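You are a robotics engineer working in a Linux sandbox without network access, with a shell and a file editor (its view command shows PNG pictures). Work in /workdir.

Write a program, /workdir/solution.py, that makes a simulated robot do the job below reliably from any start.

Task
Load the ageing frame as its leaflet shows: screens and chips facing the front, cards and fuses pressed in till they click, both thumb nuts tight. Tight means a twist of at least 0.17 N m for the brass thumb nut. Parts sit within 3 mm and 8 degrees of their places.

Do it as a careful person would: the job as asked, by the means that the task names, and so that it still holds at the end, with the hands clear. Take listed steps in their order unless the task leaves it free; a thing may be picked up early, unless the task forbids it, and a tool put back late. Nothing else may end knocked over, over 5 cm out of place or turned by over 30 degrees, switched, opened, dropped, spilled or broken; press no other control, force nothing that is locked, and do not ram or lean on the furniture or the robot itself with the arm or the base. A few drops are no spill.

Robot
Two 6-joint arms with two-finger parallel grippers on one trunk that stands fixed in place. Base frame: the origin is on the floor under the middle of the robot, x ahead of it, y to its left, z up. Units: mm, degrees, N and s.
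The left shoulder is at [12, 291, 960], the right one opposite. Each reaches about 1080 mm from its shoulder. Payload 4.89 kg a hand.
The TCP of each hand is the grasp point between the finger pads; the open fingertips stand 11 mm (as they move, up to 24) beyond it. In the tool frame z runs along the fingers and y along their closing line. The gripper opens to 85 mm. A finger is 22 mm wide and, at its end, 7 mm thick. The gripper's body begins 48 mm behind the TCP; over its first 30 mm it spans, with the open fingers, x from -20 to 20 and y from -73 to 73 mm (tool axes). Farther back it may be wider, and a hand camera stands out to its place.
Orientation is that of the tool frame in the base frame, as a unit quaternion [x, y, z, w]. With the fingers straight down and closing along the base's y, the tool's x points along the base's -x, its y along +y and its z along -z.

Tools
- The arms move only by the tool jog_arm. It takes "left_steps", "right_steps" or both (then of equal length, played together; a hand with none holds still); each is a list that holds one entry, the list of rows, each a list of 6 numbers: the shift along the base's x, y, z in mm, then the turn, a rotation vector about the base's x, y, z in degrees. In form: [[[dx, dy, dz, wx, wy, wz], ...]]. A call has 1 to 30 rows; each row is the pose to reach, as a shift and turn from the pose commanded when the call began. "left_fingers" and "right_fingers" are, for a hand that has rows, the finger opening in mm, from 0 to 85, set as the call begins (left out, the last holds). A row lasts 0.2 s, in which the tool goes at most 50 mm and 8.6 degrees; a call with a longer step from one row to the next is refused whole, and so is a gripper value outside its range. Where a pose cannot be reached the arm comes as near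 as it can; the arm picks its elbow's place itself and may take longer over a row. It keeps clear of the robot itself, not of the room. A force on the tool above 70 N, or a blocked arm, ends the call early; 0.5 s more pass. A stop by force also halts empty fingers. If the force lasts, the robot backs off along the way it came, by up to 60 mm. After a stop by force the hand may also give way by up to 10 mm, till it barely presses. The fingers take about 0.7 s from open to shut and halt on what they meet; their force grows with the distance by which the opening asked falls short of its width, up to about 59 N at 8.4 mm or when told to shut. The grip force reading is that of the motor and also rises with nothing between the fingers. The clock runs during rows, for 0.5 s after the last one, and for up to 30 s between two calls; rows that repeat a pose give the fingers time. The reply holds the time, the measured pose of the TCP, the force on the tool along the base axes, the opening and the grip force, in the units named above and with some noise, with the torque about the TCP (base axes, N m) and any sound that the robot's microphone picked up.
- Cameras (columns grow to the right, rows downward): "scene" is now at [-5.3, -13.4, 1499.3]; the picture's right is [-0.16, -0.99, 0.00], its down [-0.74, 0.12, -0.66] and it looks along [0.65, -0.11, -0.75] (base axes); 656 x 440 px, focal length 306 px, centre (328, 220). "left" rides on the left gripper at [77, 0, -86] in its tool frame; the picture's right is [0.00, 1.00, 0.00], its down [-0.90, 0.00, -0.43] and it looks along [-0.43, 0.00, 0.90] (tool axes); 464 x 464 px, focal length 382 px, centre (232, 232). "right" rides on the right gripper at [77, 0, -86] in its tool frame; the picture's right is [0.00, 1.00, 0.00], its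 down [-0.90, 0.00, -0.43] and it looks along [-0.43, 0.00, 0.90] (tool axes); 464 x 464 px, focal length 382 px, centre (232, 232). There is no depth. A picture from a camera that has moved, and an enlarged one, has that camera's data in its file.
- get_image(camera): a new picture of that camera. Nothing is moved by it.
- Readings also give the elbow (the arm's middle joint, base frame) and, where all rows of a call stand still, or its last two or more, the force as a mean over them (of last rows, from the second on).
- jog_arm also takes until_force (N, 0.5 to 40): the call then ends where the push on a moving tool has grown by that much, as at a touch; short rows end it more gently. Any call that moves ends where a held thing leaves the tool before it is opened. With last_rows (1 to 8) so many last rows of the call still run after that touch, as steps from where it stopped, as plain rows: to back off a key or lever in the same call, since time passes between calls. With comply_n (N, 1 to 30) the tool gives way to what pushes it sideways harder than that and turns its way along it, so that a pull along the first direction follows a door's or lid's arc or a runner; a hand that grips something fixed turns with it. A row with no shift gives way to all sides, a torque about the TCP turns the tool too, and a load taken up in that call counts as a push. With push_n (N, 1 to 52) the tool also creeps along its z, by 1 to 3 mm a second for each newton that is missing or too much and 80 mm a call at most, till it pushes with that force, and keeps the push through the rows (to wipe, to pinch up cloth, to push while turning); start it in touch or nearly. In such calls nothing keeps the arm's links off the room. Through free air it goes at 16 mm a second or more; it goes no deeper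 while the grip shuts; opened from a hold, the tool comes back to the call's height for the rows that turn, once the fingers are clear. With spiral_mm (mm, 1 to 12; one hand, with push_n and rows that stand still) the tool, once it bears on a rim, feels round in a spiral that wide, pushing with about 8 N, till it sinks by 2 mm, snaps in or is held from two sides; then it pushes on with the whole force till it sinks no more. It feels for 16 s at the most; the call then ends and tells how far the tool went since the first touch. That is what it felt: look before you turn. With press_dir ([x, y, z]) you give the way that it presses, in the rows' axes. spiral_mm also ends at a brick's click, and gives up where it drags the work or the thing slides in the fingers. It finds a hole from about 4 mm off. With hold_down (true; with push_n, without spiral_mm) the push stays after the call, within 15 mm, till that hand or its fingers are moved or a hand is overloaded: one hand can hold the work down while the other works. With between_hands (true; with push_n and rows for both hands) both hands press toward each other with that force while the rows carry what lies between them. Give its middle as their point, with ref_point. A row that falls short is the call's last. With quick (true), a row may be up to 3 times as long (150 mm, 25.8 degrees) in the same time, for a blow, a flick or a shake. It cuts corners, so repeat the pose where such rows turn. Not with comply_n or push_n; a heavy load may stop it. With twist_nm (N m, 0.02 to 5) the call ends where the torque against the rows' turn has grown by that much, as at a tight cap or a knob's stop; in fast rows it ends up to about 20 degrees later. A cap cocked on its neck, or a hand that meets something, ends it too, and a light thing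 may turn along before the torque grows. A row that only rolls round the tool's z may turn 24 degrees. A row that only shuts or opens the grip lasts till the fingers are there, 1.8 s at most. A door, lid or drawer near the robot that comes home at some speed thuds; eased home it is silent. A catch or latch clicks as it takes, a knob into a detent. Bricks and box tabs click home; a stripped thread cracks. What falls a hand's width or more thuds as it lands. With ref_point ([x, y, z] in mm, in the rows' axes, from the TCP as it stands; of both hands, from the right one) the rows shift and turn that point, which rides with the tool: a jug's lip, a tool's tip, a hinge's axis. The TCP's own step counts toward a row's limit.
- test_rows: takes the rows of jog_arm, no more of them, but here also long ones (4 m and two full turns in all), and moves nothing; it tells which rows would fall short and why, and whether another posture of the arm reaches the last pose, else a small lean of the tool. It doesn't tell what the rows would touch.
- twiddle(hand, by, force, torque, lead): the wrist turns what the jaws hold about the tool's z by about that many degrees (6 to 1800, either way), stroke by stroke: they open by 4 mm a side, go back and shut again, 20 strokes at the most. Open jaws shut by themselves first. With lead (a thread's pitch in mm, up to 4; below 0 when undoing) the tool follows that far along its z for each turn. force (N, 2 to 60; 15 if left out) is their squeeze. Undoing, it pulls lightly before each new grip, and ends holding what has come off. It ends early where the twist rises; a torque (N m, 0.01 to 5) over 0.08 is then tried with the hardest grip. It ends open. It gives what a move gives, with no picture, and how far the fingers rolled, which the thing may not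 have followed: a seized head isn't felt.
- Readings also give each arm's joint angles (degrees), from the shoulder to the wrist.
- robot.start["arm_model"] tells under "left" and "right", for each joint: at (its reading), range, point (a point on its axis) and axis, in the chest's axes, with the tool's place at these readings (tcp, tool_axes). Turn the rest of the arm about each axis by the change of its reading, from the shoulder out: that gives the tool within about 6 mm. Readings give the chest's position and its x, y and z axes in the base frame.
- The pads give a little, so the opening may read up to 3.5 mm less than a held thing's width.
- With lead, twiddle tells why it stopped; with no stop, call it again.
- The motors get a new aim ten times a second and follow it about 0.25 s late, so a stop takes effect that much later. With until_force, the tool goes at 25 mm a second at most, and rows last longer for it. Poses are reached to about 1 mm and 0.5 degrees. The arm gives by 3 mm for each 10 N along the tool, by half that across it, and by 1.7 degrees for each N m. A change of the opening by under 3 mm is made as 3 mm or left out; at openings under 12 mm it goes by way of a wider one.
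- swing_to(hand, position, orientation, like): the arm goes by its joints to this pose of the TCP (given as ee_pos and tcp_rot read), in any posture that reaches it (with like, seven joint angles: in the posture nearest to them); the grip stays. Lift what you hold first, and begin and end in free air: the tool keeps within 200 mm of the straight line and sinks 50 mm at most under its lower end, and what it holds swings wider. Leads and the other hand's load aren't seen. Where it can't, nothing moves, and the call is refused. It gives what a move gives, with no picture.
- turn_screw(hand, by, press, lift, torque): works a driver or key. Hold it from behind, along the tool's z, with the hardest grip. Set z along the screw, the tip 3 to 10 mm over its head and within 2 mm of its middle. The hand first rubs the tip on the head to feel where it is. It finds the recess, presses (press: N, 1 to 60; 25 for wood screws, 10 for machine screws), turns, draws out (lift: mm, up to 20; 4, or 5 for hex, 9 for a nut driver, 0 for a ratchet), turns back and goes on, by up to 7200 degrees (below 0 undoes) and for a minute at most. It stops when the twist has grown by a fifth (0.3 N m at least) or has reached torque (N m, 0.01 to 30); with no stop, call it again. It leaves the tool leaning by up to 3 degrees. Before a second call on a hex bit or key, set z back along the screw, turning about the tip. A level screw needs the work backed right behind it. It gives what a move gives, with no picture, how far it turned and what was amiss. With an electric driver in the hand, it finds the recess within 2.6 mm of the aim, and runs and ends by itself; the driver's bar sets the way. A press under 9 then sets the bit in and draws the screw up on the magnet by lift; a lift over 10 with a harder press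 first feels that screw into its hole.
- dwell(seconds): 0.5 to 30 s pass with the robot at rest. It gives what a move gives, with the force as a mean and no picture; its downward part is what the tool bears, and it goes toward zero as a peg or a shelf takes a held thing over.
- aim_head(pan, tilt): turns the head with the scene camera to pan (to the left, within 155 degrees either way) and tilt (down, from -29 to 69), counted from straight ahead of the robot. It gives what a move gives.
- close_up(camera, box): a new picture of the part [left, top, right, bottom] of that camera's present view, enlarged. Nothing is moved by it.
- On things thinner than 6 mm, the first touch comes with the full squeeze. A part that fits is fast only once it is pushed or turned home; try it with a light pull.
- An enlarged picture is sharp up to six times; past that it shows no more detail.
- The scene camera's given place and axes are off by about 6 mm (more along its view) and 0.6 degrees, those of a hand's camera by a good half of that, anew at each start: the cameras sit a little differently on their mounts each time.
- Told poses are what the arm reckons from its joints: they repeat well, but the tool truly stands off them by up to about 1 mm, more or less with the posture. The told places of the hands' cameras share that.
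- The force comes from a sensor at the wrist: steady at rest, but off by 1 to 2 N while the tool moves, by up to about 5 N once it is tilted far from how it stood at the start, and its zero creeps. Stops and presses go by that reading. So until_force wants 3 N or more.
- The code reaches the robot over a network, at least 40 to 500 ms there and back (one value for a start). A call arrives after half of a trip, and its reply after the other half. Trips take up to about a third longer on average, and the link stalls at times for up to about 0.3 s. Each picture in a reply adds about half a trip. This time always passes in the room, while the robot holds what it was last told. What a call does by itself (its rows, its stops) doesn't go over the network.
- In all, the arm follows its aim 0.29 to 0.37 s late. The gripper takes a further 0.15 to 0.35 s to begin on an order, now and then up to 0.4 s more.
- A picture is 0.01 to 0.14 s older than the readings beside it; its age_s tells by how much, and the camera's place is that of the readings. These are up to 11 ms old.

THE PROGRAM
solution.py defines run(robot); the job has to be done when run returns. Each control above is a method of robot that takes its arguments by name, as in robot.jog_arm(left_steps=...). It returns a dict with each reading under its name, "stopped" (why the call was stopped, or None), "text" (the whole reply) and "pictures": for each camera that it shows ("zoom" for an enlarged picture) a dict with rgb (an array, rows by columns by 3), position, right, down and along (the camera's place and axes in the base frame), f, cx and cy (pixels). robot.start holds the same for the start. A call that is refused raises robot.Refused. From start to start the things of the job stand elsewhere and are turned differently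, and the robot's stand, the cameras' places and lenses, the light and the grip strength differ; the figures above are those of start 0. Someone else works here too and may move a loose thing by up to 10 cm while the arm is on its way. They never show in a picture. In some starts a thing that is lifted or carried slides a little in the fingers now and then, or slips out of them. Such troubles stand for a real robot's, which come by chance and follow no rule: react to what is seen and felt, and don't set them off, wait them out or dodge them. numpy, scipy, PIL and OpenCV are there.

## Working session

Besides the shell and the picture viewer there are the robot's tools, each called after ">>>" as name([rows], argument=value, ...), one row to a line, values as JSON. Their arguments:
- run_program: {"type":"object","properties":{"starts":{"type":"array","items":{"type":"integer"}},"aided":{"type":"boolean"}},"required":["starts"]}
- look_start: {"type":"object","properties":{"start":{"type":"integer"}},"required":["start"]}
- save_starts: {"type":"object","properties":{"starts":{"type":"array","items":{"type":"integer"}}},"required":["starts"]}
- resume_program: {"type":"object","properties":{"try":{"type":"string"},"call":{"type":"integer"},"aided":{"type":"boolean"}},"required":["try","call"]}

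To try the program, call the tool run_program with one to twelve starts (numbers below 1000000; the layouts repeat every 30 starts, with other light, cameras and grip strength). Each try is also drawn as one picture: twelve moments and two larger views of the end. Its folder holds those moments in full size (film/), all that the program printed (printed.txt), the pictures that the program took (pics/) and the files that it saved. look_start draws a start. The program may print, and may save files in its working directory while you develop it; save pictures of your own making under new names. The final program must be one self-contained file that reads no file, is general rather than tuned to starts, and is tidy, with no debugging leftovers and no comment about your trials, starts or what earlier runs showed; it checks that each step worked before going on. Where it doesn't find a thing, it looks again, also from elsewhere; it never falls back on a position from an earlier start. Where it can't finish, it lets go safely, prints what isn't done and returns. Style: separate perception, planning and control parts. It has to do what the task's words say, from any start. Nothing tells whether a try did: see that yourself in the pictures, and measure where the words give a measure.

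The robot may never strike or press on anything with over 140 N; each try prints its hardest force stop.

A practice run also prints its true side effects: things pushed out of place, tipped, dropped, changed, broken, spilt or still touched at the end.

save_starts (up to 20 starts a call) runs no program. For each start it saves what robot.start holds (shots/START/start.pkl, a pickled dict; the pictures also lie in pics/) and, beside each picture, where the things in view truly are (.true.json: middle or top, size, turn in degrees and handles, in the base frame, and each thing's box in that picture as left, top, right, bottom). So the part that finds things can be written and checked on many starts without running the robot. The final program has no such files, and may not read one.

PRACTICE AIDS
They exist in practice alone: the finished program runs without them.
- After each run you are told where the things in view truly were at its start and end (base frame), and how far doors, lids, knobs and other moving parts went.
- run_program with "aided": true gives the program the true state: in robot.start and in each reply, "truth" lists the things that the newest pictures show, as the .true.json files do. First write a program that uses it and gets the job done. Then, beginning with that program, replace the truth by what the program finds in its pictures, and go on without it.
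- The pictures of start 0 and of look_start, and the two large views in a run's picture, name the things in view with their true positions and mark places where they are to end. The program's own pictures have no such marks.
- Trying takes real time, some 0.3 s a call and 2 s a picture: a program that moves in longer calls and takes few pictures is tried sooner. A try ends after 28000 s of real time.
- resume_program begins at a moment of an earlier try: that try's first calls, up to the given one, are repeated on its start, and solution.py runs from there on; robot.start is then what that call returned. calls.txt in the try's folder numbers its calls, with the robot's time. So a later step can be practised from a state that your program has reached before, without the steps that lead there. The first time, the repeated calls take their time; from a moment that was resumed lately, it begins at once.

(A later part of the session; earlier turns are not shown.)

```bash
cd /workdir && cat src/30_outline.py src/20_kit.py
```

```text
# ======================================================================================================
# Perception
# ======================================================================================================

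HUES = {"red": (0.0, 11.0), "brown": (21.0, 9.5), "brass": (41.0, 9.0),
        "green": (134.0, 30.0), "blue": (-138.0, 22.0), "purple": (-85.0, 26.0)}
EDGE_STEP = 0.15


def white_balanced(rgb):
    """Scales the colour channels so that the greyish parts of the picture are grey."""
    pixels = rgb[::4, ::4].reshape(-1, 3)
    level, gain = pixels.mean(1), np.ones(3, np.float32)
    for limit in (0.25, 0.12):
        greyish = (np.ptp(pixels * gain, axis=1) < limit * (level + 10)) & (level > 40) & (level < 235)
        if greyish.sum() > 100:
            gain = pixels[greyish].mean() / pixels[greyish].mean(0)
    return rgb * gain


def cue_image(rgb, name):
    """Picture that is high on things of one colour, or on light or dark things."""
    if name in ("light", "dark"):
        return np.log(rgb.mean(2) + 10) * (1 if name == "light" else -1)
    red, green, blue = np.moveaxis(rgb, 2, 0)
    a, b = red - (green + blue) / 2, 0.866 * (green - blue)
    hue, width = HUES[name]
    strength = np.clip((np.hypot(a, b) / (rgb.max(2) + 12) - 0.06) / 0.28, 0, 1)
    return strength * np.exp(-(wrapped(np.degrees(np.arctan2(b, a)) - hue) / width) ** 4)


def stitched(pictures):
    """One picture from enlarged parts of a camera's view; the first is the top left, the last the bottom right."""
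    first, last = pictures[0], pictures[-1]
    size = np.round(np.add(np.shape(last["rgb"])[1::-1], (first["cx"] - last["cx"], first["cy"] - last["cy"])))
    rgb = np.zeros((int(size[1]), int(size[0]), 3), np.uint8)
    for part in pictures:
        grow = first["f"] / part["f"]
        onto = np.array([[grow, 0, first["cx"] - 0.5 - grow * (part["cx"] - 0.5)],
                         [0, grow, first["cy"] - 0.5 - grow * (part["cy"] - 0.5)]])
        left, top = np.maximum(np.round(onto[:, 2]), 0).astype(int)
        rgb[top:, left:] = cv2.warpAffine(np.asarray(part["rgb"], np.uint8), onto, rgb.shape[1::-1],
                                          borderMode=cv2.BORDER_REPLICATE)[top:, left:]
    return dict(first, rgb=rgb)


class View:
    """A picture with its camera: x to the picture's right, y down, z along the line of sight.

    mount and bias correct the camera's told place, in its own axes and in the base's; blind holds boxes
    round the robot, which may be in the way.
    """

    def __init__(self, picture, mount=None, blind=(), bias=None):
        self.rgb = white_balanced(cv2.GaussianBlur(np.asarray(picture["rgb"], np.float32), (0, 0), 0.8))
        axes = np.column_stack([picture[name] for name in ("right", "down", "along")])
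        self.told = np.eye(4)
        self.told[:3, :3] = Rotation.from_matrix(axes).as_matrix()
        self.told[:3, 3] = picture["position"]
        if bias is not None:
            self.told = bias @ self.told
        self.pose = self.told if mount is None else self.told @ mount
        self.f = float(picture["f"])
        self.centre = np.array([picture["cx"], picture["cy"]], float)
        self.size = np.array(self.rgb.shape[1::-1])
        self.blind = list(blind)
        self.cues = {}

    @property
    def eye(self):
        return self.pose[:3, 3]

    def project(self, points, pose=None):
        """Pixel coordinates, with the middle of the first pixel at (0, 0)."""
        pose = self.pose if pose is None else pose
        local = (np.asarray(points, float) - pose[:3, 3]) @ pose[:3, :3]
        return self.centre - 0.5 + self.f * local[..., :2] / np.maximum(local[..., 2:], 1.0)

    def on_plane(self, pixels, height):
        """Where the rays of these pixels meet a level plane."""
        slopes = (np.asarray(pixels, float) + 0.5 - self.centre) / self.f
        rays = np.concatenate([slopes, np.ones(slopes.shape[:-1] + (1,))], -1) @ self.pose[:3, :3].T
        return self.eye + rays * (height - self.eye[2]) / np.minimum(rays[..., 2:], -1e-3)

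    def scale_at(self, point):
        """Pixels per mm at a point."""
        return self.f / max(float((point - self.eye) @ self.pose[:3, 2]), 1.0)

    def shows(self, pixels, margin=2.0):
        return np.all((pixels > margin) & (pixels < self.size - 1 - margin), -1)

    def sees(self, points, hiding=()):
        """Which points lie in the picture with nothing in front of them."""
        return (self.shows(self.project(points), 4.0) & ~blocked(self.eye, points, self.blind, 1.0)
                & ~blocked(self.eye, points, hiding))

    def blind_spots(self, height):
        """Mask of the pixels where the robot hides a level plane."""
        if "blind" not in self.cues:
            columns, rows = np.meshgrid(*(np.arange(2, size, 4) for size in self.size))
            points = self.on_plane(np.column_stack([columns.ravel(), rows.ravel()]), height)
            mask = blocked(self.eye, points, self.blind, 1.0).reshape(rows.shape).astype(np.uint8)
            self.cues["blind"] = cv2.resize(mask, tuple(self.size), interpolation=cv2.INTER_NEAREST) > 0
        return self.cues["blind"]

    def cue(self, name):
        if name not in self.cues:
            self.cues[name] = cue_image(self.rgb, name).astype(np.float32)
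        return self.cues[name]

    def hull(self, solid):
        """Corners of a convex solid's outline, as indices and as pixels."""
        pixels = self.project(solid)
        order = cv2.convexHull(pixels.astype(np.float32), returnPoints=False).ravel()
        return order, pixels[order]

    def silhouette(self, solids):
        mask = np.zeros(self.rgb.shape[:2], np.uint8)
        for solid in solids:
            corners = np.clip(self.hull(solid)[1], -4000, 4000)
            cv2.fillConvexPoly(mask, np.round(corners * 16).astype(np.int32), 1, shift=4)
        return mask > 0


def sample(image, pixels):
    return ndimage.map_coordinates(image, [pixels[..., 1], pixels[..., 0]], order=1, mode="nearest")


def outward_normals(corners):
    sides = np.roll(corners, -1, 0) - corners
    normals = np.column_stack([sides[:, 1], -sides[:, 0]])
    return normals / np.maximum(np.linalg.norm(normals, axis=1, keepdims=True), 1e-9)


def within(corners, pixels, margin):
    normals = outward_normals(corners)
    return np.all(pixels @ normals.T - np.sum(corners * normals, 1) < margin, 1)


def outline_samples(view, solids, spacing=4.0):
    """Points on the joint outline of convex solids, the outline's normal at each in the picture, and its edge's number."""
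    hulls = [view.hull(solid) for solid in solids]
    points, directions, edges = [np.zeros((0, 3))], [np.zeros((0, 2))], [np.zeros(0, int)]
    for k, (order, corners) in enumerate(hulls):
        following, normals = np.roll(np.arange(len(order)), -1), outward_normals(corners)
        spans = np.linalg.norm(corners[following] - corners, axis=1)
        if cv2.contourArea(corners.astype(np.float32)) < spans.sum():
            continue
        counts = np.clip(np.round(spans / spacing), 1, 60).astype(int) * (spans > 1.0)
        side = np.repeat(np.arange(len(order)), counts)
        share = np.concatenate([(np.arange(n) + 0.5) / max(n, 1) for n in counts])[:, None]
        along = (1 - share) * solids[k][order[side]] + share * solids[k][order[following[side]]]
        outside = view.project(along) + 1.5 * normals[side]
        keep = np.ones(len(side), bool)
        for j, (_, other) in enumerate(hulls):
            if j != k:
                keep &= ~within(other, outside, 0.5)
        points.append(along[keep])
        directions.append(normals[side][keep])
        edges.append(100 * k + side[keep])
    return np.concatenate(points), np.concatenate(directions), np.concatenate(edges)


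def steepest_fall(profiles, offsets, weights):
    """Offset and size of the steepest fall in each profile; the offsets lie half a pixel apart."""
    fall = profiles[:, :-4] - profiles[:, 4:]
    best = np.argmax(fall[:, 1:-1] * weights[3:-3], 1) + 1
    rows = np.arange(len(best))
    before, peak, after = fall[rows, best - 1], fall[rows, best], fall[rows, best + 1]
    fraction = np.clip(0.5 * (before - after) / np.minimum(before - 2 * peak + after, -1e-6), -1, 1)
    return offsets[2:-2][best] + 0.5 * fraction, peak


def find_edges(view, cue, pixels, normals, reach):
    """Looks along each normal for the place where the cue falls. Gives its offset and whether it is clear."""
    across = normals[:, None, ::-1] * (1, -1)

    def profiles(image, middles, offsets):
        lines = middles[:, None] + offsets[None, :, None] * normals[:, None]
        return sum(sample(image, lines + k * across) for k in (-1.2, 0.0, 1.2)) / 3

    offsets = np.arange(-reach - 2.0, reach + 2.01, 0.5)
    levels = profiles(view.cue(cue), pixels, offsets)
    rough, fall = steepest_fall(np.minimum(2 * levels, 1) if cue in HUES else levels, offsets,
                                np.exp(-0.5 * (offsets / (reach + 1.0)) ** 2))
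    offsets = np.arange(-3.5, 3.51, 0.5)
    colours = np.stack([profiles(view.rgb[..., c], pixels + rough[:, None] * normals, offsets)
                        for c in range(3)], -1)
    contrast = colours[:, :4].mean(1) - colours[:, -4:].mean(1)
    fine, _ = steepest_fall(np.einsum("nkc,nc->nk", colours, contrast), offsets, np.ones(len(offsets)))
    return rough + fine, fall > EDGE_STEP


class Fit:
    """Result of an outline fit: its values and pose, the share of the outline that was found, and how much was sought.

    merit weighs what was found against what wasn't, to choose between fits.
    """

    def __init__(self, values, pose, support=0.0, count=0):
        self.values, self.pose, self.support, self.count = values, pose, support, count
        self.merit = -0.35 * count


def fit_outline(views, model, pose_at, spread, reaches, hiding=(), camera=None, start=None, per_edge=60):
    """Moves a model till its outline lies on the edges in the pictures.

    model(eye) gives the convex solids to look for, by cue, from an eye in the model's own frame.
    pose_at(values) gives its pose, and camera(values, view) that of a camera which depends on the values too.
    spread is how far each value may lie from 0; reaches are the search ranges in mm, one for each round.
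    However long an edge is, it counts for no more than per_edge points.
    """
    spread = np.asarray(spread, float)
    values, fit = np.zeros(len(spread)) if start is None else start, None
    for reach in reaches:
        pose, marks, shares, sought = pose_at(values), [], [np.zeros(0)], 0
        for view in views:
            if camera:
                view.pose = camera(values, view)
            for cue, solids in model(carry(inverse(pose), view.eye)).items():
                points, normals, edges = outline_samples(view, carried(pose, solids))
                seen = view.sees(points, hiding)
                if not seen.any():
                    continue
                points, normals, edges = points[seen], normals[seen], edges[seen]
                share = np.minimum(per_edge / np.bincount(edges)[edges], 1.0)
                pixels, scale = view.project(points), view.scale_at(points.mean(0))
                offsets, clear = find_edges(view, cue, pixels, normals, max(reach * scale, 2.0))
                targets = np.sum(pixels * normals, 1) + offsets
                marks.append((view, carry(inverse(pose), points[clear]), normals[clear], targets[clear], scale))
                shares.append(share[clear])
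                sought += share.sum()
        shares = np.concatenate(shares)
        if len(shares) < 10:
            return Fit(values, pose, 0.0, sought)

        def misses(trial):
            moved = pose_at(trial)
            return np.concatenate([
                (np.sum(view.project(carry(moved, own), camera(trial, view) if camera else None) * normals, 1)
                 - targets) / scale for view, own, normals, targets, scale in marks])

        tolerance = max(0.25 * reach, 0.2)
        miss = misses(values)
        slopes = np.column_stack([(misses(values + 0.01 * unit) - miss) / 0.01 for unit in np.eye(len(values))])
        for _ in range(4):
            weights = shares / (1 + (miss / tolerance) ** 2) / (4 * tolerance) ** 2
            values = values - np.linalg.solve(slopes.T @ (slopes * weights[:, None]) + np.diag(spread ** -2.0),
                                              slopes.T @ (weights * miss) + values / spread ** 2)
            miss = misses(values)
        fit = Fit(values, pose_at(values), float(shares @ (np.abs(miss) < 0.7)) / sought, sought)
        fit.merit = float(shares @ np.exp(-0.5 * (miss / 0.45) ** 2)) - 0.35 * sought
    if camera:
        for view in views:
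            view.pose = camera(values, view)
    return fit
# ======================================================================================================
# The kit and the gripper
# ======================================================================================================
# A part's origin is the middle of its underside as it stands in the frame: x to the right, y to the back.
# The frame's origin is the middle of its top face.

BENCH_HEIGHT = 740.0
FRAME_HEIGHT = 28.0
FRAME_HALF = (146.0, 93.0)
CARD_ROW, FUSE_ROW = 63.3, 23.2
PATTERN_COLUMN = -87.75
CHANNEL_COLUMNS = (-31.8, 12.2, 56.2, 100.2)
SOCKET_HEIGHT = 7.0
STUD_COLUMNS = (-133.0, 133.0)
STUD_SHOULDER, STUD_TOP, THREAD_PITCH = 42.0, 61.0, 1.0
CRADLE_PLACES = ((68.0, -21.0), (-68.0, -21.0), (68.0, -69.0), (-68.0, -69.0))
PEG_OFFSET, PEG_HEIGHT = 54.0, 8.0
CRADLE_SLOT_X, CRADLE_SLOT_FLOOR, CRADLE_TOP = -8.0, 6.0, 16.0
RACK_FLOOR = 4.0

SOCKETS = ([block(PATTERN_COLUMN, CARD_ROW, 59.6, 9.0, (0, SOCKET_HEIGHT))]
           + [block(x, CARD_ROW, 41.4, 9.0, (0, SOCKET_HEIGHT)) for x in CHANNEL_COLUMNS]
           + [block(x, FUSE_ROW, 24.0, 11.5, (0, SOCKET_HEIGHT)) for x in CHANNEL_COLUMNS])
STUDS = ([block(x, CARD_ROW, 12, 12, (0, STUD_SHOULDER)) for x in STUD_COLUMNS]
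         + [block(x, CARD_ROW, 6, 6, (0, STUD_TOP)) for x in STUD_COLUMNS])
PEGS = [block(x + side * PEG_OFFSET, y, 6, 6, (0, PEG_HEIGHT)) for x, y in CRADLE_PLACES for side in (-1, 1)]
FRAME_BODY = block(0, 0, 2 * FRAME_HALF[0], 2 * FRAME_HALF[1], (-FRAME_HEIGHT, 0))

FUSE_HOLDERS, FUSE_IN_HOLDER = (-51.0, -17.0, 17.0, 51.0), 4.7
FUSE_RACK_TOP = block(0, 0, 29.4, 139.4, (RACK_FLOOR - 0.5, RACK_FLOOR))
FUSE_RACK_HOLDERS = [block(0, y, 24, 11.5, (0, 11.7)) for y in FUSE_HOLDERS]
FUSE_RACK_SCREWS = [cylinder(0, y, 3.6, (RACK_FLOOR, RACK_FLOOR + 1), 10) for y in (-64, 64)]
FUSE_RACK = ([block(0, 0, 30, 140, (0, RACK_FLOOR))] + FUSE_RACK_HOLDERS
             + [block(0, y, 6, 6, (0, RACK_FLOOR + 1.5)) for y in (-64, 64)])
LEAFLET_WIDTH, LEAFLET_LEAN = 420.0, 28.0
LEAFLET_SHEET = carry(turn(X * -LEAFLET_LEAN), block(0, 1, LEAFLET_WIDTH, 2, (0, 300)))
LEAFLET = [carry(turn(X * -LEAFLET_LEAN), block(0, 17, LEAFLET_WIDTH + 8, 40, (0, 305))),
           block(0, 100, LEAFLET_WIDTH + 8, 200, (0, 3))]


class Kind:
    """A kind of part.

    coloured holds its solids in the cue's colour, of which the first few (badge) show nothing else;
    plain holds its other solids, and front is a dark patch on its front face.
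    """

    def __init__(self, name, cue, count, coloured, plain=(), badge=None, front=None, bulk=None, period=360.0):
        self.name, self.cue, self.count, self.period = name, cue, count, period
        self.coloured, self.plain, self.front = list(coloured), list(plain), front
        self.badge = self.coloured[:badge]
        self.bulk = bulk or self.coloured + self.plain
        self.spots = np.concatenate([filling(solid) for solid in self.badge])
        self.middle = (self.spots.min(0) + self.spots.max(0)) / 2
        self.height = float(np.concatenate(self.bulk)[:, 2].max())

    def model(self, eye):
        """What an eye at this point of the part's frame can make out, by cue."""
        if self.front is not None and eye[1] < -0.2 * length(eye):
            return {self.cue: self.coloured, "dark": [self.front]}
        return {self.cue: self.coloured}


def card_kind(name, cue, count, width):
    """A card has a thick head; its board shows its colour above the contacts and to either side of them."""
    head = block(0, 0, width, 7.8, (33.8, 44))
    board = [block(0, 0, width, 1.8, (7, 34.5))] + [block(side * (width / 2 - 1), 0, 2, 1.8, (0, 8)) for side in (-1, 1)]
    return Kind(name, cue, count, [chamfered(head, 0.7)] + board, badge=1, period=180.0,
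                bulk=[head, block(0, 0, width, 1.8, (0, 34))])


PATTERN_CARD = card_kind("blue pattern card", "blue", 1, 52.0)
DRIVER_CARD = card_kind("green driver card", "green", 4, 34.0)
FUSE_BODY = block(0, 0, 19, 5.2, (6.9, 19.1))
FUSE_BLADES = [block(x, 0, 5.2, 0.8, (0, 6.9)) for x in (-4.6, 4.6)]
FUSE = Kind("fuse", "purple", 4, [chamfered(FUSE_BODY, 0.45)], FUSE_BLADES, bulk=[FUSE_BODY] + FUSE_BLADES,
            period=180.0)
BAR = Kind("clamp bar", "red", 1, [block(0, 0, 286, 16, (0, 8))], period=180.0)
NUT = Kind("thumb nut", "brass", 2, [cylinder(0, 0, 11.9, (4, 14), 14)], bulk=[block(0, 0, 22, 22, (0, 14))],
           period=360.0 / 14)
CRADLE = Kind("cradle", "brown", 4, [block(0, 0, 122, 20, (0, 5)), box((-46, 30), (-10, 10), (4, CRADLE_TOP))],
              [box((33, 47), (-10, -2.5), (5, 52))])
DISPLAY = Kind("display", "red", 4, [box((-32.8, -20.7), (-1.3, -1.1), (48, 60))],
               [block(0, 0, 65.6, 2.3, (0, 48.5)), box((32.8, 50.5), (-1, 1), (14, 43))],
               front=box((-33, 33), (-1.2, -1.1), (0.7, 48)))
KINDS = (PATTERN_CARD, DRIVER_CARD, FUSE, BAR, NUT, CRADLE, DISPLAY)
CARDS = (PATTERN_CARD, DRIVER_CARD)

# The piece of rack that a card or a display stands in, in the part's frame.
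HOLDERS = {PATTERN_CARD: [block(0, 0, 64, 36, (-RACK_FLOOR, 0)), block(0, 0, 60, 9, (0, 8))],
           DRIVER_CARD: [block(0, 0, 64, 36, (-RACK_FLOOR, 0)), block(0, 0, 42, 9, (0, 8))],
           DISPLAY: [block(0, 0, 80, 34, (-RACK_FLOOR, 0)), block(0, 0, 76, 10, (0, 10))]}


class Seat:
    """A part's place in the frame. entry is how far above it the part first meets its socket or pin."""

    def __init__(self, name, kind, place, entry):
        self.name, self.kind, self.place, self.entry = name, kind, shift(*place), entry
        self.clicks = kind is FUSE or kind in CARDS
        self.thing = None

    def poses(self, frame):
        spins = {FUSE: (0, 180), BAR: (0, 180), NUT: range(0, 360, 45)}.get(self.kind, (0,))
        return [frame @ self.place @ turn(Z * spin) for spin in spins]


def leaflet_steps():
    """The seats, in the leaflet's order."""
    channels = list(enumerate(CHANNEL_COLUMNS, 1))
    places = list(enumerate(CRADLE_PLACES, 1))
    return ([Seat("pattern card", PATTERN_CARD, (PATTERN_COLUMN, CARD_ROW, 0), SOCKET_HEIGHT)]
            + [Seat(f"driver card {k}", DRIVER_CARD, (x, CARD_ROW, 0), SOCKET_HEIGHT) for k, x in channels]
            + [Seat(f"fuse {k}", FUSE, (x, FUSE_ROW, 0.4), SOCKET_HEIGHT - 0.4) for k, x in channels]
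            + [Seat("clamp bar", BAR, (0, CARD_ROW, 44.5), 16.0)]
            + [Seat(f"thumb nut {k}", NUT, (x, CARD_ROW, 53.0), 10.0) for k, x in enumerate(STUD_COLUMNS, 1)]
            + [Seat(f"cradle {k}", CRADLE, (x, y, 0), PEG_HEIGHT) for k, (x, y) in places]
            + [Seat(f"display {k}", DISPLAY, (x + CRADLE_SLOT_X, y, CRADLE_SLOT_FLOOR), CRADLE_TOP - CRADLE_SLOT_FLOOR)
               for k, (x, y) in places])


FINGERS_DOWN = turn(Y * 180.0)
CAMERA_ON_TOOL = shift(77.0, 0, -86.0) @ turn(Y * -25.5) @ turn(Z * 90.0)
WIDE_OPEN = 85.0


def tip_reach(opening):
    """How far the fingertips stand beyond the TCP."""
    return float(np.interp(opening, (0, 20, 30, 40, 60, 85), (24, 24, 23.4, 22.5, 19, 11)))


def finger_solids(opening):
    tip, inner = tip_reach(opening), opening / 2
    return [box((-half, half), (side * (inner + near), side * (inner + far)), (tip - back, tip - front))
            for side in (-1, 1)
            for half, near, far, front, back in ((11, 0, 7.5, 0, 38), (7.5, 7, 14, 5, 40), (14, 0, 31, 38, 56))]


def hand_solids(opening):
    """Boxes round the fingers, their links, the gripper's body, its camera and the wrist, in the tool's frame."""
    tip = tip_reach(opening)
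    links = min(opening / 2 + 46, 76)
    return finger_solids(opening) + [
        block(0, 0, 39, 2 * links, (tip - 74, tip - 54)), block(0, 0, 39, 2 * max(links, 66), (-100, tip - 74)),
        block(0, 0, 78, 78, (-200, -82)), block(0, 0, 100, 100, (-300, -200)),
        box((-58, -30), (-20, 20), (-108, -68)), box((36, 102), (-15, 15), (-125, -82))]
```

```bash
cd /workdir && cat tmp/s1.py && python3 tmp/s1.py '021_*' '024_*' | cut -c1-220 | head -70; cat dev_wrap.py
```

```text
import glob,re,sys
for d in sorted(sum((glob.glob('runs/'+a) for a in sys.argv[1:]),[])):
    out=[];cur=None
    for l in open(d+'/log.txt'):
        m=re.search(r'MOVE (fuse \d|pattern card|driver card \d) seat',l)
        if m: cur=[m[1][0]+m[1][-1]]; out.append(cur)
        elif 'MOVE' in l: cur=None
        elif cur is not None:
            m=re.search(r'\] push (\d+) \[\s*(\S+)\s+(\S+)\s+(\S+)',l)
            if m: cur.append(f"{m[1]}")
            if '] contact' in l and len(cur)>1: cur.append('/')
            if 'snap' in l: cur.append('S')
            if 'pressed home' in l: cur.append('PH')
    print(d[5:],' '.join(c[0]+':'+','.join(x for x in c[1:] if x!='12') for c in out))
021_start11 pd:S d1:S d2:S,26 d3:S d4:S f1:26,S,40 f2:26,S,40
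021_start12 pd:S,26 d1:S d2:S d3:S,26 d4:S f1:26,S,40 f2:26,S,40 f3:S,26 f4:26,S,40
021_start14 pd:S,26 d1:S d2:S,26 d3:S d4:S f1:26,40,S,PH f2:26,40,/,26,40,/,26,40,/,26,S,40 f3:26,40,/,26,40,S,PH f4:26,S,40
021_start15 pd:S d1:S d2:S d3:S d4:S f1:26,S,40 f2:S,26 f3:S,26
021_start16 pd:S,26 d1:S d2:S d3:S d4:S f1:26,40,/,26,40,S,PH f2:26,S,40 f3:26,40,/,26,40,/,26,40,/,26,S,40 f4:26,S,40
021_start17 pd:S d1:S d2:S d3:S d4:S f1:S,26 f2:26,S,40 f3:26,S,40 f4:26,S,40
021_start2 pd:S pd:S d1:S d2:S d3:S d4:S f1: f1: f1: f1: f1: f1: f1: f1: f1:
021_start3 pd:S d1:S d2:S,26 d3:S d4:S f1:26,S,40 f2:S,26 f3:S,26
021_start5 pd:S,26 d1:S d2:S d3:S d4:S,26 f1:S,26 f2:26,40,/,26,40,/,26,40,/,26,S,40 f3:26,40,/,26,S,40 f4:26,40,/,26,40,/,26,40,/,S,26
021_start6 pd:S,26 d1:S d2:S d3:S d4:S f1:S,26 f2:26,S,40 f3:26,40,/,26,S,40 f4:S,26
021_start7 pd:S,26 d1:S d2:S,26 d3:S,26 d4:S,26 f1:S,26 f2:26,S,40 f3:26,S,40 f4:26,40,/,26,40,/,26,40,/,26,S,40
021_start8 pd:S d1:S,26 d2:S d3:S d4:S f1:26,S,40 f2: f2:26,40,/,26,40,/,26,40,/,26,S,40 f3:26,S,40
024_start11 f3:26,40,/,26,S,40 f4:26,40,/,26,40,/,26,40,/,26,S,40
import pickle, time, os, sys, traceback
np.set_printoptions(precision=2, suppress=True, linewidth=200)
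DEV = {'n': 0, 't': 0.0, 'file': None, 'echo': False}
def _fmt(a):
    if isinstance(a, (float, np.floating)): return f'{a:.2f}'
    if isinstance(a, dict): return '{' + ', '.join(f'{k}:{_fmt(v)}' for k, v in a.items()) + '}'
    if isinstance(a, (list, tuple)): return '(' + ', '.join(_fmt(v) for v in a) + ')'
    return str(a)
def log(*a):
    line = f"[{DEV['n']} {DEV['t']:.0f}s] " + ' '.join(_fmt(x) for x in a)
    if DEV['echo']: print(line)
    elif DEV['file']: DEV['file'].write(line + '\n'); DEV['file'].flush()
def _bare(r):
    r = dict(r); r['pictures'] = {k: {a: b for a, b in p.items() if a != 'rgb'} for k, p in (r.get('pictures') or {}).items()}
    return r
def show(station, p):
    q = inverse(station.bench.frame) @ p
    return np.r_[q[:3, 3], rotvec_of(q)]
def truth_near(station, thing):
    T = [t for t in station.link.readings.get('truth', []) if length(np.array(t['centre']) - thing.middle) < 32 and thing.kind.name.split()[-1] in t['name']]
    return [(station.bench.local(t['centre']), t['foot_top_z'], t['yaw'], t['tilt']) for t in T]
def truth_off(station, thing):
    k = thing.kind; pts = np.concatenate(k.bulk); mid = carry(thing.pose, (pts.min(0) + pts.max(0)) / 2)
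    T = [t for t in station.link.readings.get('truth', []) if k.name.split()[-1] in t['name'] and length(np.array(t['centre']) - mid) < 22]
    return [(((np.array(t['centre']) - mid) @ thing.pose[:3, :3]).round(1), t['tilt'], round(tilt_of(thing.pose)), t['foot_top_z']) for t in T[:1]]
_SKIP = ('time_s', 'left_', 'right_', 'chest', 'head pan')
class Logged:
    def __init__(self, robot, first=0):
        self.robot, self.start, self.Refused = robot, robot.start, robot.Refused
        DEV['n'] = first; DEV['file'] = open('log.txt', 'w'); self.out = open('replies.pkl', 'wb')
        pickle.dump((first, 'start', {}, _bare(robot.start)), self.out)
    def __getattr__(self, name):
        def call(**kw):
            try: r = getattr(self.robot, name)(**kw)
            except self.Refused as e:
                log('REFUSED', name, e); raise
            DEV['n'] += 1; DEV['t'] = r.get('time_s', DEV['t'])
            pickle.dump((DEV['n'], name, kw, _bare(r)), self.out); self.out.flush()
            words = ' | '.join(l for l in r['text'].splitlines() if l.strip() and not l.startswith(_SKIP) and 'joints allow' not in l).replace('the force on the tool changed by as much as was asked; the commanded pose now lies on the row\'s line, as far along as the tool got', 'touch')
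            if name not in ('get_image', 'close_up'):
                side = kw.get('hand') or ('left' if 'left_steps' in kw else 'right')
                opts = {k: v for k, v in kw.items() if not k.endswith('_steps')}
                rows = kw.get(side + '_steps', [[]])[0]
                log('  >', name, side[0], len(rows), opts, np.array(r[side + '_ee_pos']), 'F', np.array(r[side + '_ft_force']), 'M', np.array(r[side + '_moment']), 'w', r[side + '_grip_width'], 'g', r[side + '_gripper_force'], words[:400])
            return r
        return call
def dump_state(job):
    st, b = job.station, job.station.bench
    if not DEV['file'] or b is None: return
    state = dict(frame=b.frame, rack=b.fuse_rack, leaflet=b.leaflet, holders=[(k.name, p) for k, p in b.holders], surveyed=b.surveyed,
                 things=[(t.kind.name, t.pose, t.fitted, t.studied) for t in b.things],
                 seats=[None if s.thing is None else b.things.index(s.thing) for s in job.seats],
                 cams=[(c.mount, c.seat) for c in [st.scene] + list(st.cameras.values())], bias=[a.bias for a in st.arms])
    with open('states.pkl', 'ab') as f: pickle.dump((DEV['n'], state), f)
def states_of(run):
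    import glob
    r, _, s = str(run).partition(':'); out = {}
    with open(glob.glob(f'/workdir/runs/{int(r):03d}_start{s or "*"}')[0] + '/states.pkl', 'rb') as f:
        while True:
            try: n, state = pickle.load(f); out[n] = state
            except EOFError: return out
def load_state(job, run, n):
    states = states_of(run); state = states[max(k for k in states if k <= n)]
    st = job.station; kinds = {k.name: k for k in KINDS}
    b = st.bench = Bench(state['frame']); st.planner = Planner(b, st.arms)
    b.fuse_rack, b.leaflet, b.surveyed = state['rack'], state['leaflet'], state['surveyed']
    b.holders = [(kinds[k], p) for k, p in state['holders']]
    for k, p, fitted, studied in state['things']:
        t = Thing(kinds[k], p); t.fitted, t.studied = fitted, studied; b.things.append(t)
    for s, k in zip(job.seats, state['seats']): s.thing = None if k is None else b.things[k]
    for c, (mount, seat) in zip([st.scene] + list(st.cameras.values()), state['cams']): c.mount, c.seat = mount, seat
    for a, bias in zip(st.arms, state['bias']): a.bias = bias
def resumed(robot, run, n):
    import glob, json
    from PIL import Image
    r, _, s = str(run).partition(':'); folder = glob.glob(f'/workdir/runs/{int(r):03d}_start{s or "*"}')[0]
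    first = pickle.load(open(folder + '/replies.pkl', 'rb'))[3]
    start = dict(first)
    with open(folder + '/replies.pkl', 'rb') as f:
        while True:
            k, _, _, rep = pickle.load(f); start.update(rep)
            if k >= n: break
    start.update({k: v for k, v in robot.start.items() if k not in ('pictures', 'arm_model')})
    start['pictures'] = {k: dict(p, rgb=np.full((440, 656, 3) if k == 'scene' else (464, 464, 3), 128, np.uint8)) for k, p in first['pictures'].items()}
    robot = Logged(robot, n); robot.start = start
    job = Job(robot); load_state(job, run, n)
    return job
```

```bash
cd /workdir && cat src/40_finding.py
```

```text
def from_above(views, points):
    """Brightness at a grid of points on a plane, as the mean over the views that show each."""
    total, weight = np.zeros(points.shape[:2]), np.full(points.shape[:2], 1e-3)
    for view in views:
        pixels = view.project(points).astype(np.float32)
        open_sight = (~view.blind_spots(points[0, 0, 2])).astype(np.float32)
        seen = cv2.remap(open_sight, pixels, None, cv2.INTER_LINEAR)
        total += seen * cv2.remap(view.cue("light") - np.median(view.cue("light")), pixels, None, cv2.INTER_LINEAR)
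        weight += seen
    return (total / weight).astype(np.float32)


def find_frame(views, centre, radius, yaws, cell):
    """Rough pose of the frame: matches its white top and black sockets in the view from above."""
    def cells(half):
        return np.arange(-half, half + 0.1, cell)

    xs, ys = np.meshgrid(cells(FRAME_HALF[0] + 12), cells(FRAME_HALF[1] + 12))
    template = np.where((abs(xs) < FRAME_HALF[0]) & (abs(ys) < FRAME_HALF[1]), 0.0, -0.7)
    for socket in SOCKETS:
        low, high = socket.min(0), socket.max(0)
        template[(xs > low[0]) & (xs < high[0]) & (ys > low[1]) & (ys < high[1])] = -1.5
    template = cv2.GaussianBlur(template.astype(np.float32), (0, 0), 1.0)
    xs, ys = np.meshgrid(cells(FRAME_HALF[0] + 12 + radius), cells(FRAME_HALF[1] + 12 + radius))
    grid = np.stack([xs, ys, np.full(xs.shape, 3.0)], -1)
    best_score, best_pose = -1.0, None
    for yaw in yaws:
        pose = placed(centre, yaw)
        matches = cv2.matchTemplate(from_above(views, carry(pose, grid)), template, cv2.TM_CCOEFF_NORMED)
        _, score, _, (column, row) = cv2.minMaxLoc(matches)
        if score > best_score:
            best_score, best_pose = score, pose @ shift(column * cell - radius, row * cell - radius)
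    return best_pose, best_score


def calibrate_on_frame(views, frame, frame_spread, mount_spread, hiding, mount_shift=(0, 0, 0)):
    """Fits the frame's pose, and the error of a camera's told place, to the sockets' outlines."""
    fit = fit_outline(views, lambda eye: {"dark": SOCKETS}, lambda values: frame @ placed(values[:3], values[3]),
                      np.r_[frame_spread, np.repeat(mount_spread, 3)], (7, 5, 4, 3, 2, 1, 1), hiding,
                      lambda values, view: view.told @ nudge(values[4:]), np.r_[np.zeros(4), mount_shift, np.zeros(3)])
    return fit, nudge(fit.values[4:])


def fuse_rack_candidates(view, bench, cell=2.0):
    """Rough poses of what looks like the fuses' rack, a narrow white plate square to the frame; the likeliest first."""
    low, high = bench.AREA.min(0), bench.AREA.max(0)
    xs, ys = np.meshgrid(np.arange(low[0], high[0], cell), np.arange(low[1], 150, cell))
    above = from_above([view], carry(bench.ground, np.stack([xs, ys, np.full(xs.shape, RACK_FLOOR)], -1)))
    half_x, half_y = FUSE_RACK[0].max(0)[:2]

    def at(image, offset):
        return ndimage.shift(image, -offset[1::-1] / cell, order=1, mode="nearest")

    def step(outward, distance, span):
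        fall = np.clip(at(above, -3 * outward) - at(above, 3 * outward), -0.25, 0.25)
        window = np.where(outward[:2] == 0, int(span / cell) | 1, 1)
        return at(cv2.blur(fall, tuple(window.tolist())), outward * distance)

    scores = (np.minimum(step(X, half_x, 2 * half_y), step(-X, half_x, 2 * half_y))
              + 0.25 * (step(Y, half_y, 2 * half_x) + step(-Y, half_y, 2 * half_x)))
    scores[(abs(xs) < FRAME_HALF[0] + half_x) & (abs(ys) < FRAME_HALF[1] + half_y)] = 0
    peaks = np.argwhere((scores == ndimage.maximum_filter(scores, int(50 / cell))) & (scores > 0.08))
    found = []
    for peak in map(tuple, peaks):
        fit, holders = refine_fuse_rack([view], bench.ground @ shift(xs[peak], ys[peak]), bench.obstacles())
        found.append((scores[peak] + 0.3 * fit.support + 0.1 * holders, fit.pose))
        log('rack candidate', bench.local(fit.pose[:3, 3]), scores[peak], fit.support, holders)  #dev
    return [pose for _, pose in sorted(found, key=lambda each: -each[0])[:5]]


def refine_fuse_rack(views, rack, hiding):
    """Fits the fuses' rack. Also counts the holders that show a standing fuse or an empty slot."""
    def standing(view, y):
        spots = carry(rack @ shift(0, y, FUSE_IN_HOLDER), FUSE.spots)
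        return sample(view.cue(FUSE.cue), view.project(spots)).mean() > 0.6

    def empty(view, y):
        slot, *rims = (brightness(view, carry(rack, box(range(-5, 6), [y + aside], [11]))) for aside in (0, -4, 4))
        return min(rims) - slot > 0.25

    model = {"light": [FUSE_RACK_TOP], "dark": FUSE_RACK_SCREWS}
    for reaches in ((4, 3, 2), (2, 1)):
        fit = fit_outline(views, lambda eye: model, lambda values: rack @ placed((*values[:2], 0), values[2]),
                          (3, 3, 0.3), reaches, hiding + carried(rack, FUSE_RACK_HOLDERS), per_edge=20)
        rack = fit.pose
        model[FUSE.cue] = [FUSE.coloured[0] + (0, y, FUSE_IN_HOLDER) for y in FUSE_HOLDERS
                           if all(standing(view, y) for view in views)]
    return fit, sum(any(standing(view, y) or empty(view, y) for view in views) for y in FUSE_HOLDERS)


def find_leaflet(view, bench):
    """Pose of the leaflet that stands behind the frame, by the step in brightness along its lower edges."""
    half, lean = LEAFLET_WIDTH / 2, turn(X * -LEAFLET_LEAN)
    edges = [(np.linspace((-half, 0, 0), (half, 0, 0), 30), Z)]
    edges += [(np.linspace((side * half, 0, 5), (side * half, 0, 70), 8), -side * X) for side in (-1, 1)]
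    offsets = box(np.arange(-150, 150, 4.0), np.arange(130, 330, 3.0), [0]) @ bench.ground[:3, :3].T
    best_score, best_pose = 0.0, None
    for yaw in np.arange(-9, 9.1, 1.5):
        pose, score = bench.ground @ turn(Z * yaw), 0.0
        for points, inward in edges:
            inside, outside = (sample(view.cue("light"), view.project(offsets[:, None] + carry(pose @ lean, each)))
                               for each in (points + 3.5 * inward, points - 3.5 * inward))
            score = score + np.clip(inside - outside, -0.3, 0.3).mean(1) * (1.0 if inward is Z else 0.4)
        if score.max() > best_score:
            best_score, best_pose = score.max(), shift(*offsets[score.argmax()]) @ pose
    log('leaflet', bench.local(best_pose[:3, 3]), yaw_of(best_pose), best_score)  #dev
    return best_pose if best_score > 0.2 else None


def stands_in_holder(kind, pose):
    return (kind in HOLDERS or kind is FUSE) and tilt_of(pose) < 30


def match_part(view, kind, evidence, anchor, stances, bench):
    """Best place for a part round a pixel. evidence is 1 on its colour, -1 off it and 0 where hidden."""
    best_score, best_pose = -1.0, None
    for stance in stances:
        rise = carry(stance, kind.middle)[2]
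        spot = view.on_plane(anchor, bench.height + rise)
        if not stands_in_holder(kind, stance):
            spot = view.on_plane(anchor, bench.support(spot) + rise)
        pose = shift(*(spot - carry(stance, kind.middle))) @ stance
        outlines = [view.hull(solid)[1] for solid in carried(pose, kind.coloured)]
        low, high = np.concatenate(outlines).min(0), np.concatenate(outlines).max(0)
        coarse = max(1, int(length(high - low) / 70))
        border = max(2, int(2.5 * view.scale_at(spot) / coarse))
        corner = np.floor(low / coarse).astype(int) - border
        body = np.zeros(np.ceil(high / coarse).astype(int)[::-1] + border + 1 - corner[::-1], np.uint8)
        for k, outline in enumerate(outlines):
            cv2.fillConvexPoly(body, np.round(((outline + 0.5) / coarse - 0.5 - corner) * 16).astype(np.int32), 1,
                               shift=4)
            if k < len(kind.badge):
                badge = body.copy()
        ring = cv2.dilate(body, np.ones((2 * border + 1,) * 2, np.uint8)) - body
        template = (badge / max(badge.sum(), 1) - 0.4 * ring / max(ring.sum(), 1)).astype(np.float32)
        slack = int(0.6 * max(body.shape))
        to_window = np.array([[1 / coarse, 0, 0.5 / coarse - 0.5 - corner[0] + slack],
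                              [0, 1 / coarse, 0.5 / coarse - 0.5 - corner[1] + slack]])
        window = cv2.warpAffine(evidence, to_window, (body.shape[1] + 2 * slack, body.shape[0] + 2 * slack))
        _, score, _, peak = cv2.minMaxLoc(cv2.matchTemplate(window, template, cv2.TM_CCORR))
        if score / 1.4 > best_score:
            found = view.on_plane(anchor + (np.array(peak) - slack) * coarse, spot[2])
            best_score, best_pose = score / 1.4, shift(*(found - spot)) @ pose
    return best_pose, best_score


def find_parts(view, kind, bench, known):
    """Rough poses of the parts of one kind that a picture shows besides the known solids, with their scores."""
    hidden = view.blind_spots(bench.height) | ndimage.binary_dilation(view.silhouette(known), iterations=2)
    colour = (view.cue(kind.cue) > 0.5) & ~hidden
    evidence = np.where(hidden, 0, np.where(colour, 1, -1)).astype(np.float32)
    sides = np.sort(np.ptp(np.concatenate(kind.badge), axis=0))
    face = sides[2] * sides[1]
    labels = ndimage.label(colour)[0]
    blobs = [np.argwhere(labels[window] == k + 1)[:, ::-1] + (window[1].start, window[0].start)
             for k, window in enumerate(ndimage.find_objects(labels))]
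    found = []
    for pixels in sorted(blobs, key=len, reverse=True)[:40]:
        for _ in range(kind.count):
            pixels = pixels[evidence[pixels[:, 1], pixels[:, 0]] > 0]
            if len(pixels) < 10:
                break
            anchor = pixels[np.argmin(np.linalg.norm(pixels - pixels.mean(0), axis=1))].astype(float)
            spot = view.on_plane(anchor, bench.height + kind.middle[2])
            area = len(pixels) / view.scale_at(spot) ** 2
            if not 0.15 * face < area < 16 * face or not bench.is_work_area(view, spot):
                break
            pose, score = match_part(view, kind, evidence, anchor, bench.stances(kind, spot), bench)
            if score < 0.5:
                break
            found.append((pose, score))
            evidence[cv2.dilate(view.silhouette(carried(pose, kind.coloured)).astype(np.uint8), np.ones((3, 3))) > 0] = 0
    return found


def refine_part(views, kind, pose, pivot, spread, hiding=(), reaches=(5, 3, 2, 1, 1), **options):
    """Fits a part's exact pose. spread is the doubt about its shift and turn along the pivot's axes."""
    in_pivot = inverse(pivot) @ pose
    return fit_outline(views, kind.model, lambda values: pivot @ nudge(values) @ in_pivot, spread, reaches,
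                       list(hiding) + (carried(pose, kind.plain) if kind in (CRADLE, FUSE) else []), **options)


def brightness(view, points):
    seen = view.sees(points)
    return float(np.median(sample(view.cue("light"), view.project(points[seen])))) if seen.any() else np.nan


def facing(view, kind, pose):
    """How well a picture shows what tells a part's ends apart: a cradle's dark post, the sides of a fuse's blades."""
    if kind is CRADLE:
        return -brightness(view, carry(pose, filling(kind.plain[0])))
    across, sides = np.arange(-10, 10.1, 0.25), np.unique(np.array(FUSE_BLADES)[..., 0])
    points = carry(pose, box(across, [0], (1.5, 2.5, 3.5, 4.5)))
    if view.sees(points).mean() < 0.8:
        return np.nan
    levels = sample(view.cue("light"), view.project(points)).reshape(len(across), -1)
    steps = np.log(ndimage.maximum_filter1d(np.abs(np.median(levels[4:] - levels[:-4], axis=1)), 3) + 0.02)
    return max(np.interp(sides + aside, across[2:-2], steps).mean() for aside in np.arange(-2, 2.1, 0.25))


def resting_pose(views, kind, rough, hiding):
    """Exact pose of a part that rests somewhere, with its ends told apart. Two views also give its slant."""
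    upright = tilt_of(rough) < 45
    spread = (5, 5, 0.2, 0.2, 0.2, 6) if upright else (5, 5, 0.5, 3, 3, 8)
    if kind in (PATTERN_CARD, DRIVER_CARD, DISPLAY) and upright:
        spread = (5, 5, 0.2, 2.5, 0.5, 1.5)
    if len(views) > 1:
        spread = (5, 5, 3, 10, 10, 8)
    options = [rough]
    if kind is CRADLE:
        options.append(rough @ turn(Z * 180))
    if kind is FUSE and not upright:
        options.append(rough @ shift(*kind.middle) @ turn(Y * 180) @ shift(*-kind.middle))
    pivot = placed(carry(rough, kind.middle), yaw_of(rough))
    fits = [refine_part(views, kind, option, pivot, spread, hiding) for option in options]
    if len(fits) > 1:
        lead = np.nansum([facing(view, kind, fits[1].pose) - facing(view, kind, fits[0].pose) for view in views])
        log('facing', kind.name, lead, fits[0].support, fits[1].support)  #dev
        if lead + fits[1].support - fits[0].support > 0:
            return fits[1]
    return fits[0]


def held_pose(views, kind, tool, held, width, hiding):
    """Pose of a part between the pads: about where it was taken, unless it shows to have slid in their plane.

    views are the hand's picture and the scene's. Each camera's place is corrected a little along with it.
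    """
    pivot, pose = tool @ shift(z=tip_reach(width) - 5), tool @ held
    places = [view.pose for view in views]

    def camera(values, view):
        k = views.index(view)
        return places[k] @ shift(*values[6 + 2 * k:8 + 2 * k])

    def fitted(spread, reaches, start=(0, 0, 0)):
        spread = np.r_[spread, 0.4, 0.1, 0.45, 0.45]
        fit = refine_part(views, kind, pose, pivot, spread, hiding, reaches, camera=camera, per_edge=12,
                          start=np.r_[start[0], 0, start[1], 0, start[2], np.zeros(5)])
        fit.merit -= 2 * np.sum((fit.values / spread) ** 2)
        return fit

    best = taken = fitted((0.3, 0.05, 0.3, 1.0, 0.6, 0.4), (1.5, 1, 1))
    slid = max((fitted((1.5, 0.05, 3.5, 1.0, 4.0, 0.4), (3, 2, 1, 1), start)
                for start in itertools.product((0, 3, -3), (0, 4, 8, -3), (0, 8, -8))), key=lambda fit: fit.merit)
    log('  as taken', taken.values, taken.support, taken.count, taken.merit)  #dev
    log('  slid', slid.values, slid.support, slid.count, slid.merit)  #dev
    if slid.merit > taken.merit + 4:
        best = slid
    for view in views:
        view.pose = camera(best.values, view)
    return best


def sits_at(place, pose):
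    """Whether a part's pose is within the job's tolerance of its place."""
    off = step_between(place, pose)
    return length(off[:3]) < 3.0 and length(off[3:]) < 7.0


def frame_as_seen(view, frame, hiding):
    """The frame's pose by the sockets in one picture, which cancels that camera's errors."""
    pivot = placed(view.on_plane(view.size / 2, frame[2, 3]), yaw_of(frame))
    in_pivot = inverse(pivot) @ frame
    return fit_outline([view], lambda eye: {"dark": SOCKETS},
                       lambda values: pivot @ placed((*values[:2], 0), values[2]) @ in_pivot, (1, 1, 0.2), (2, 1, 1), hiding)
```

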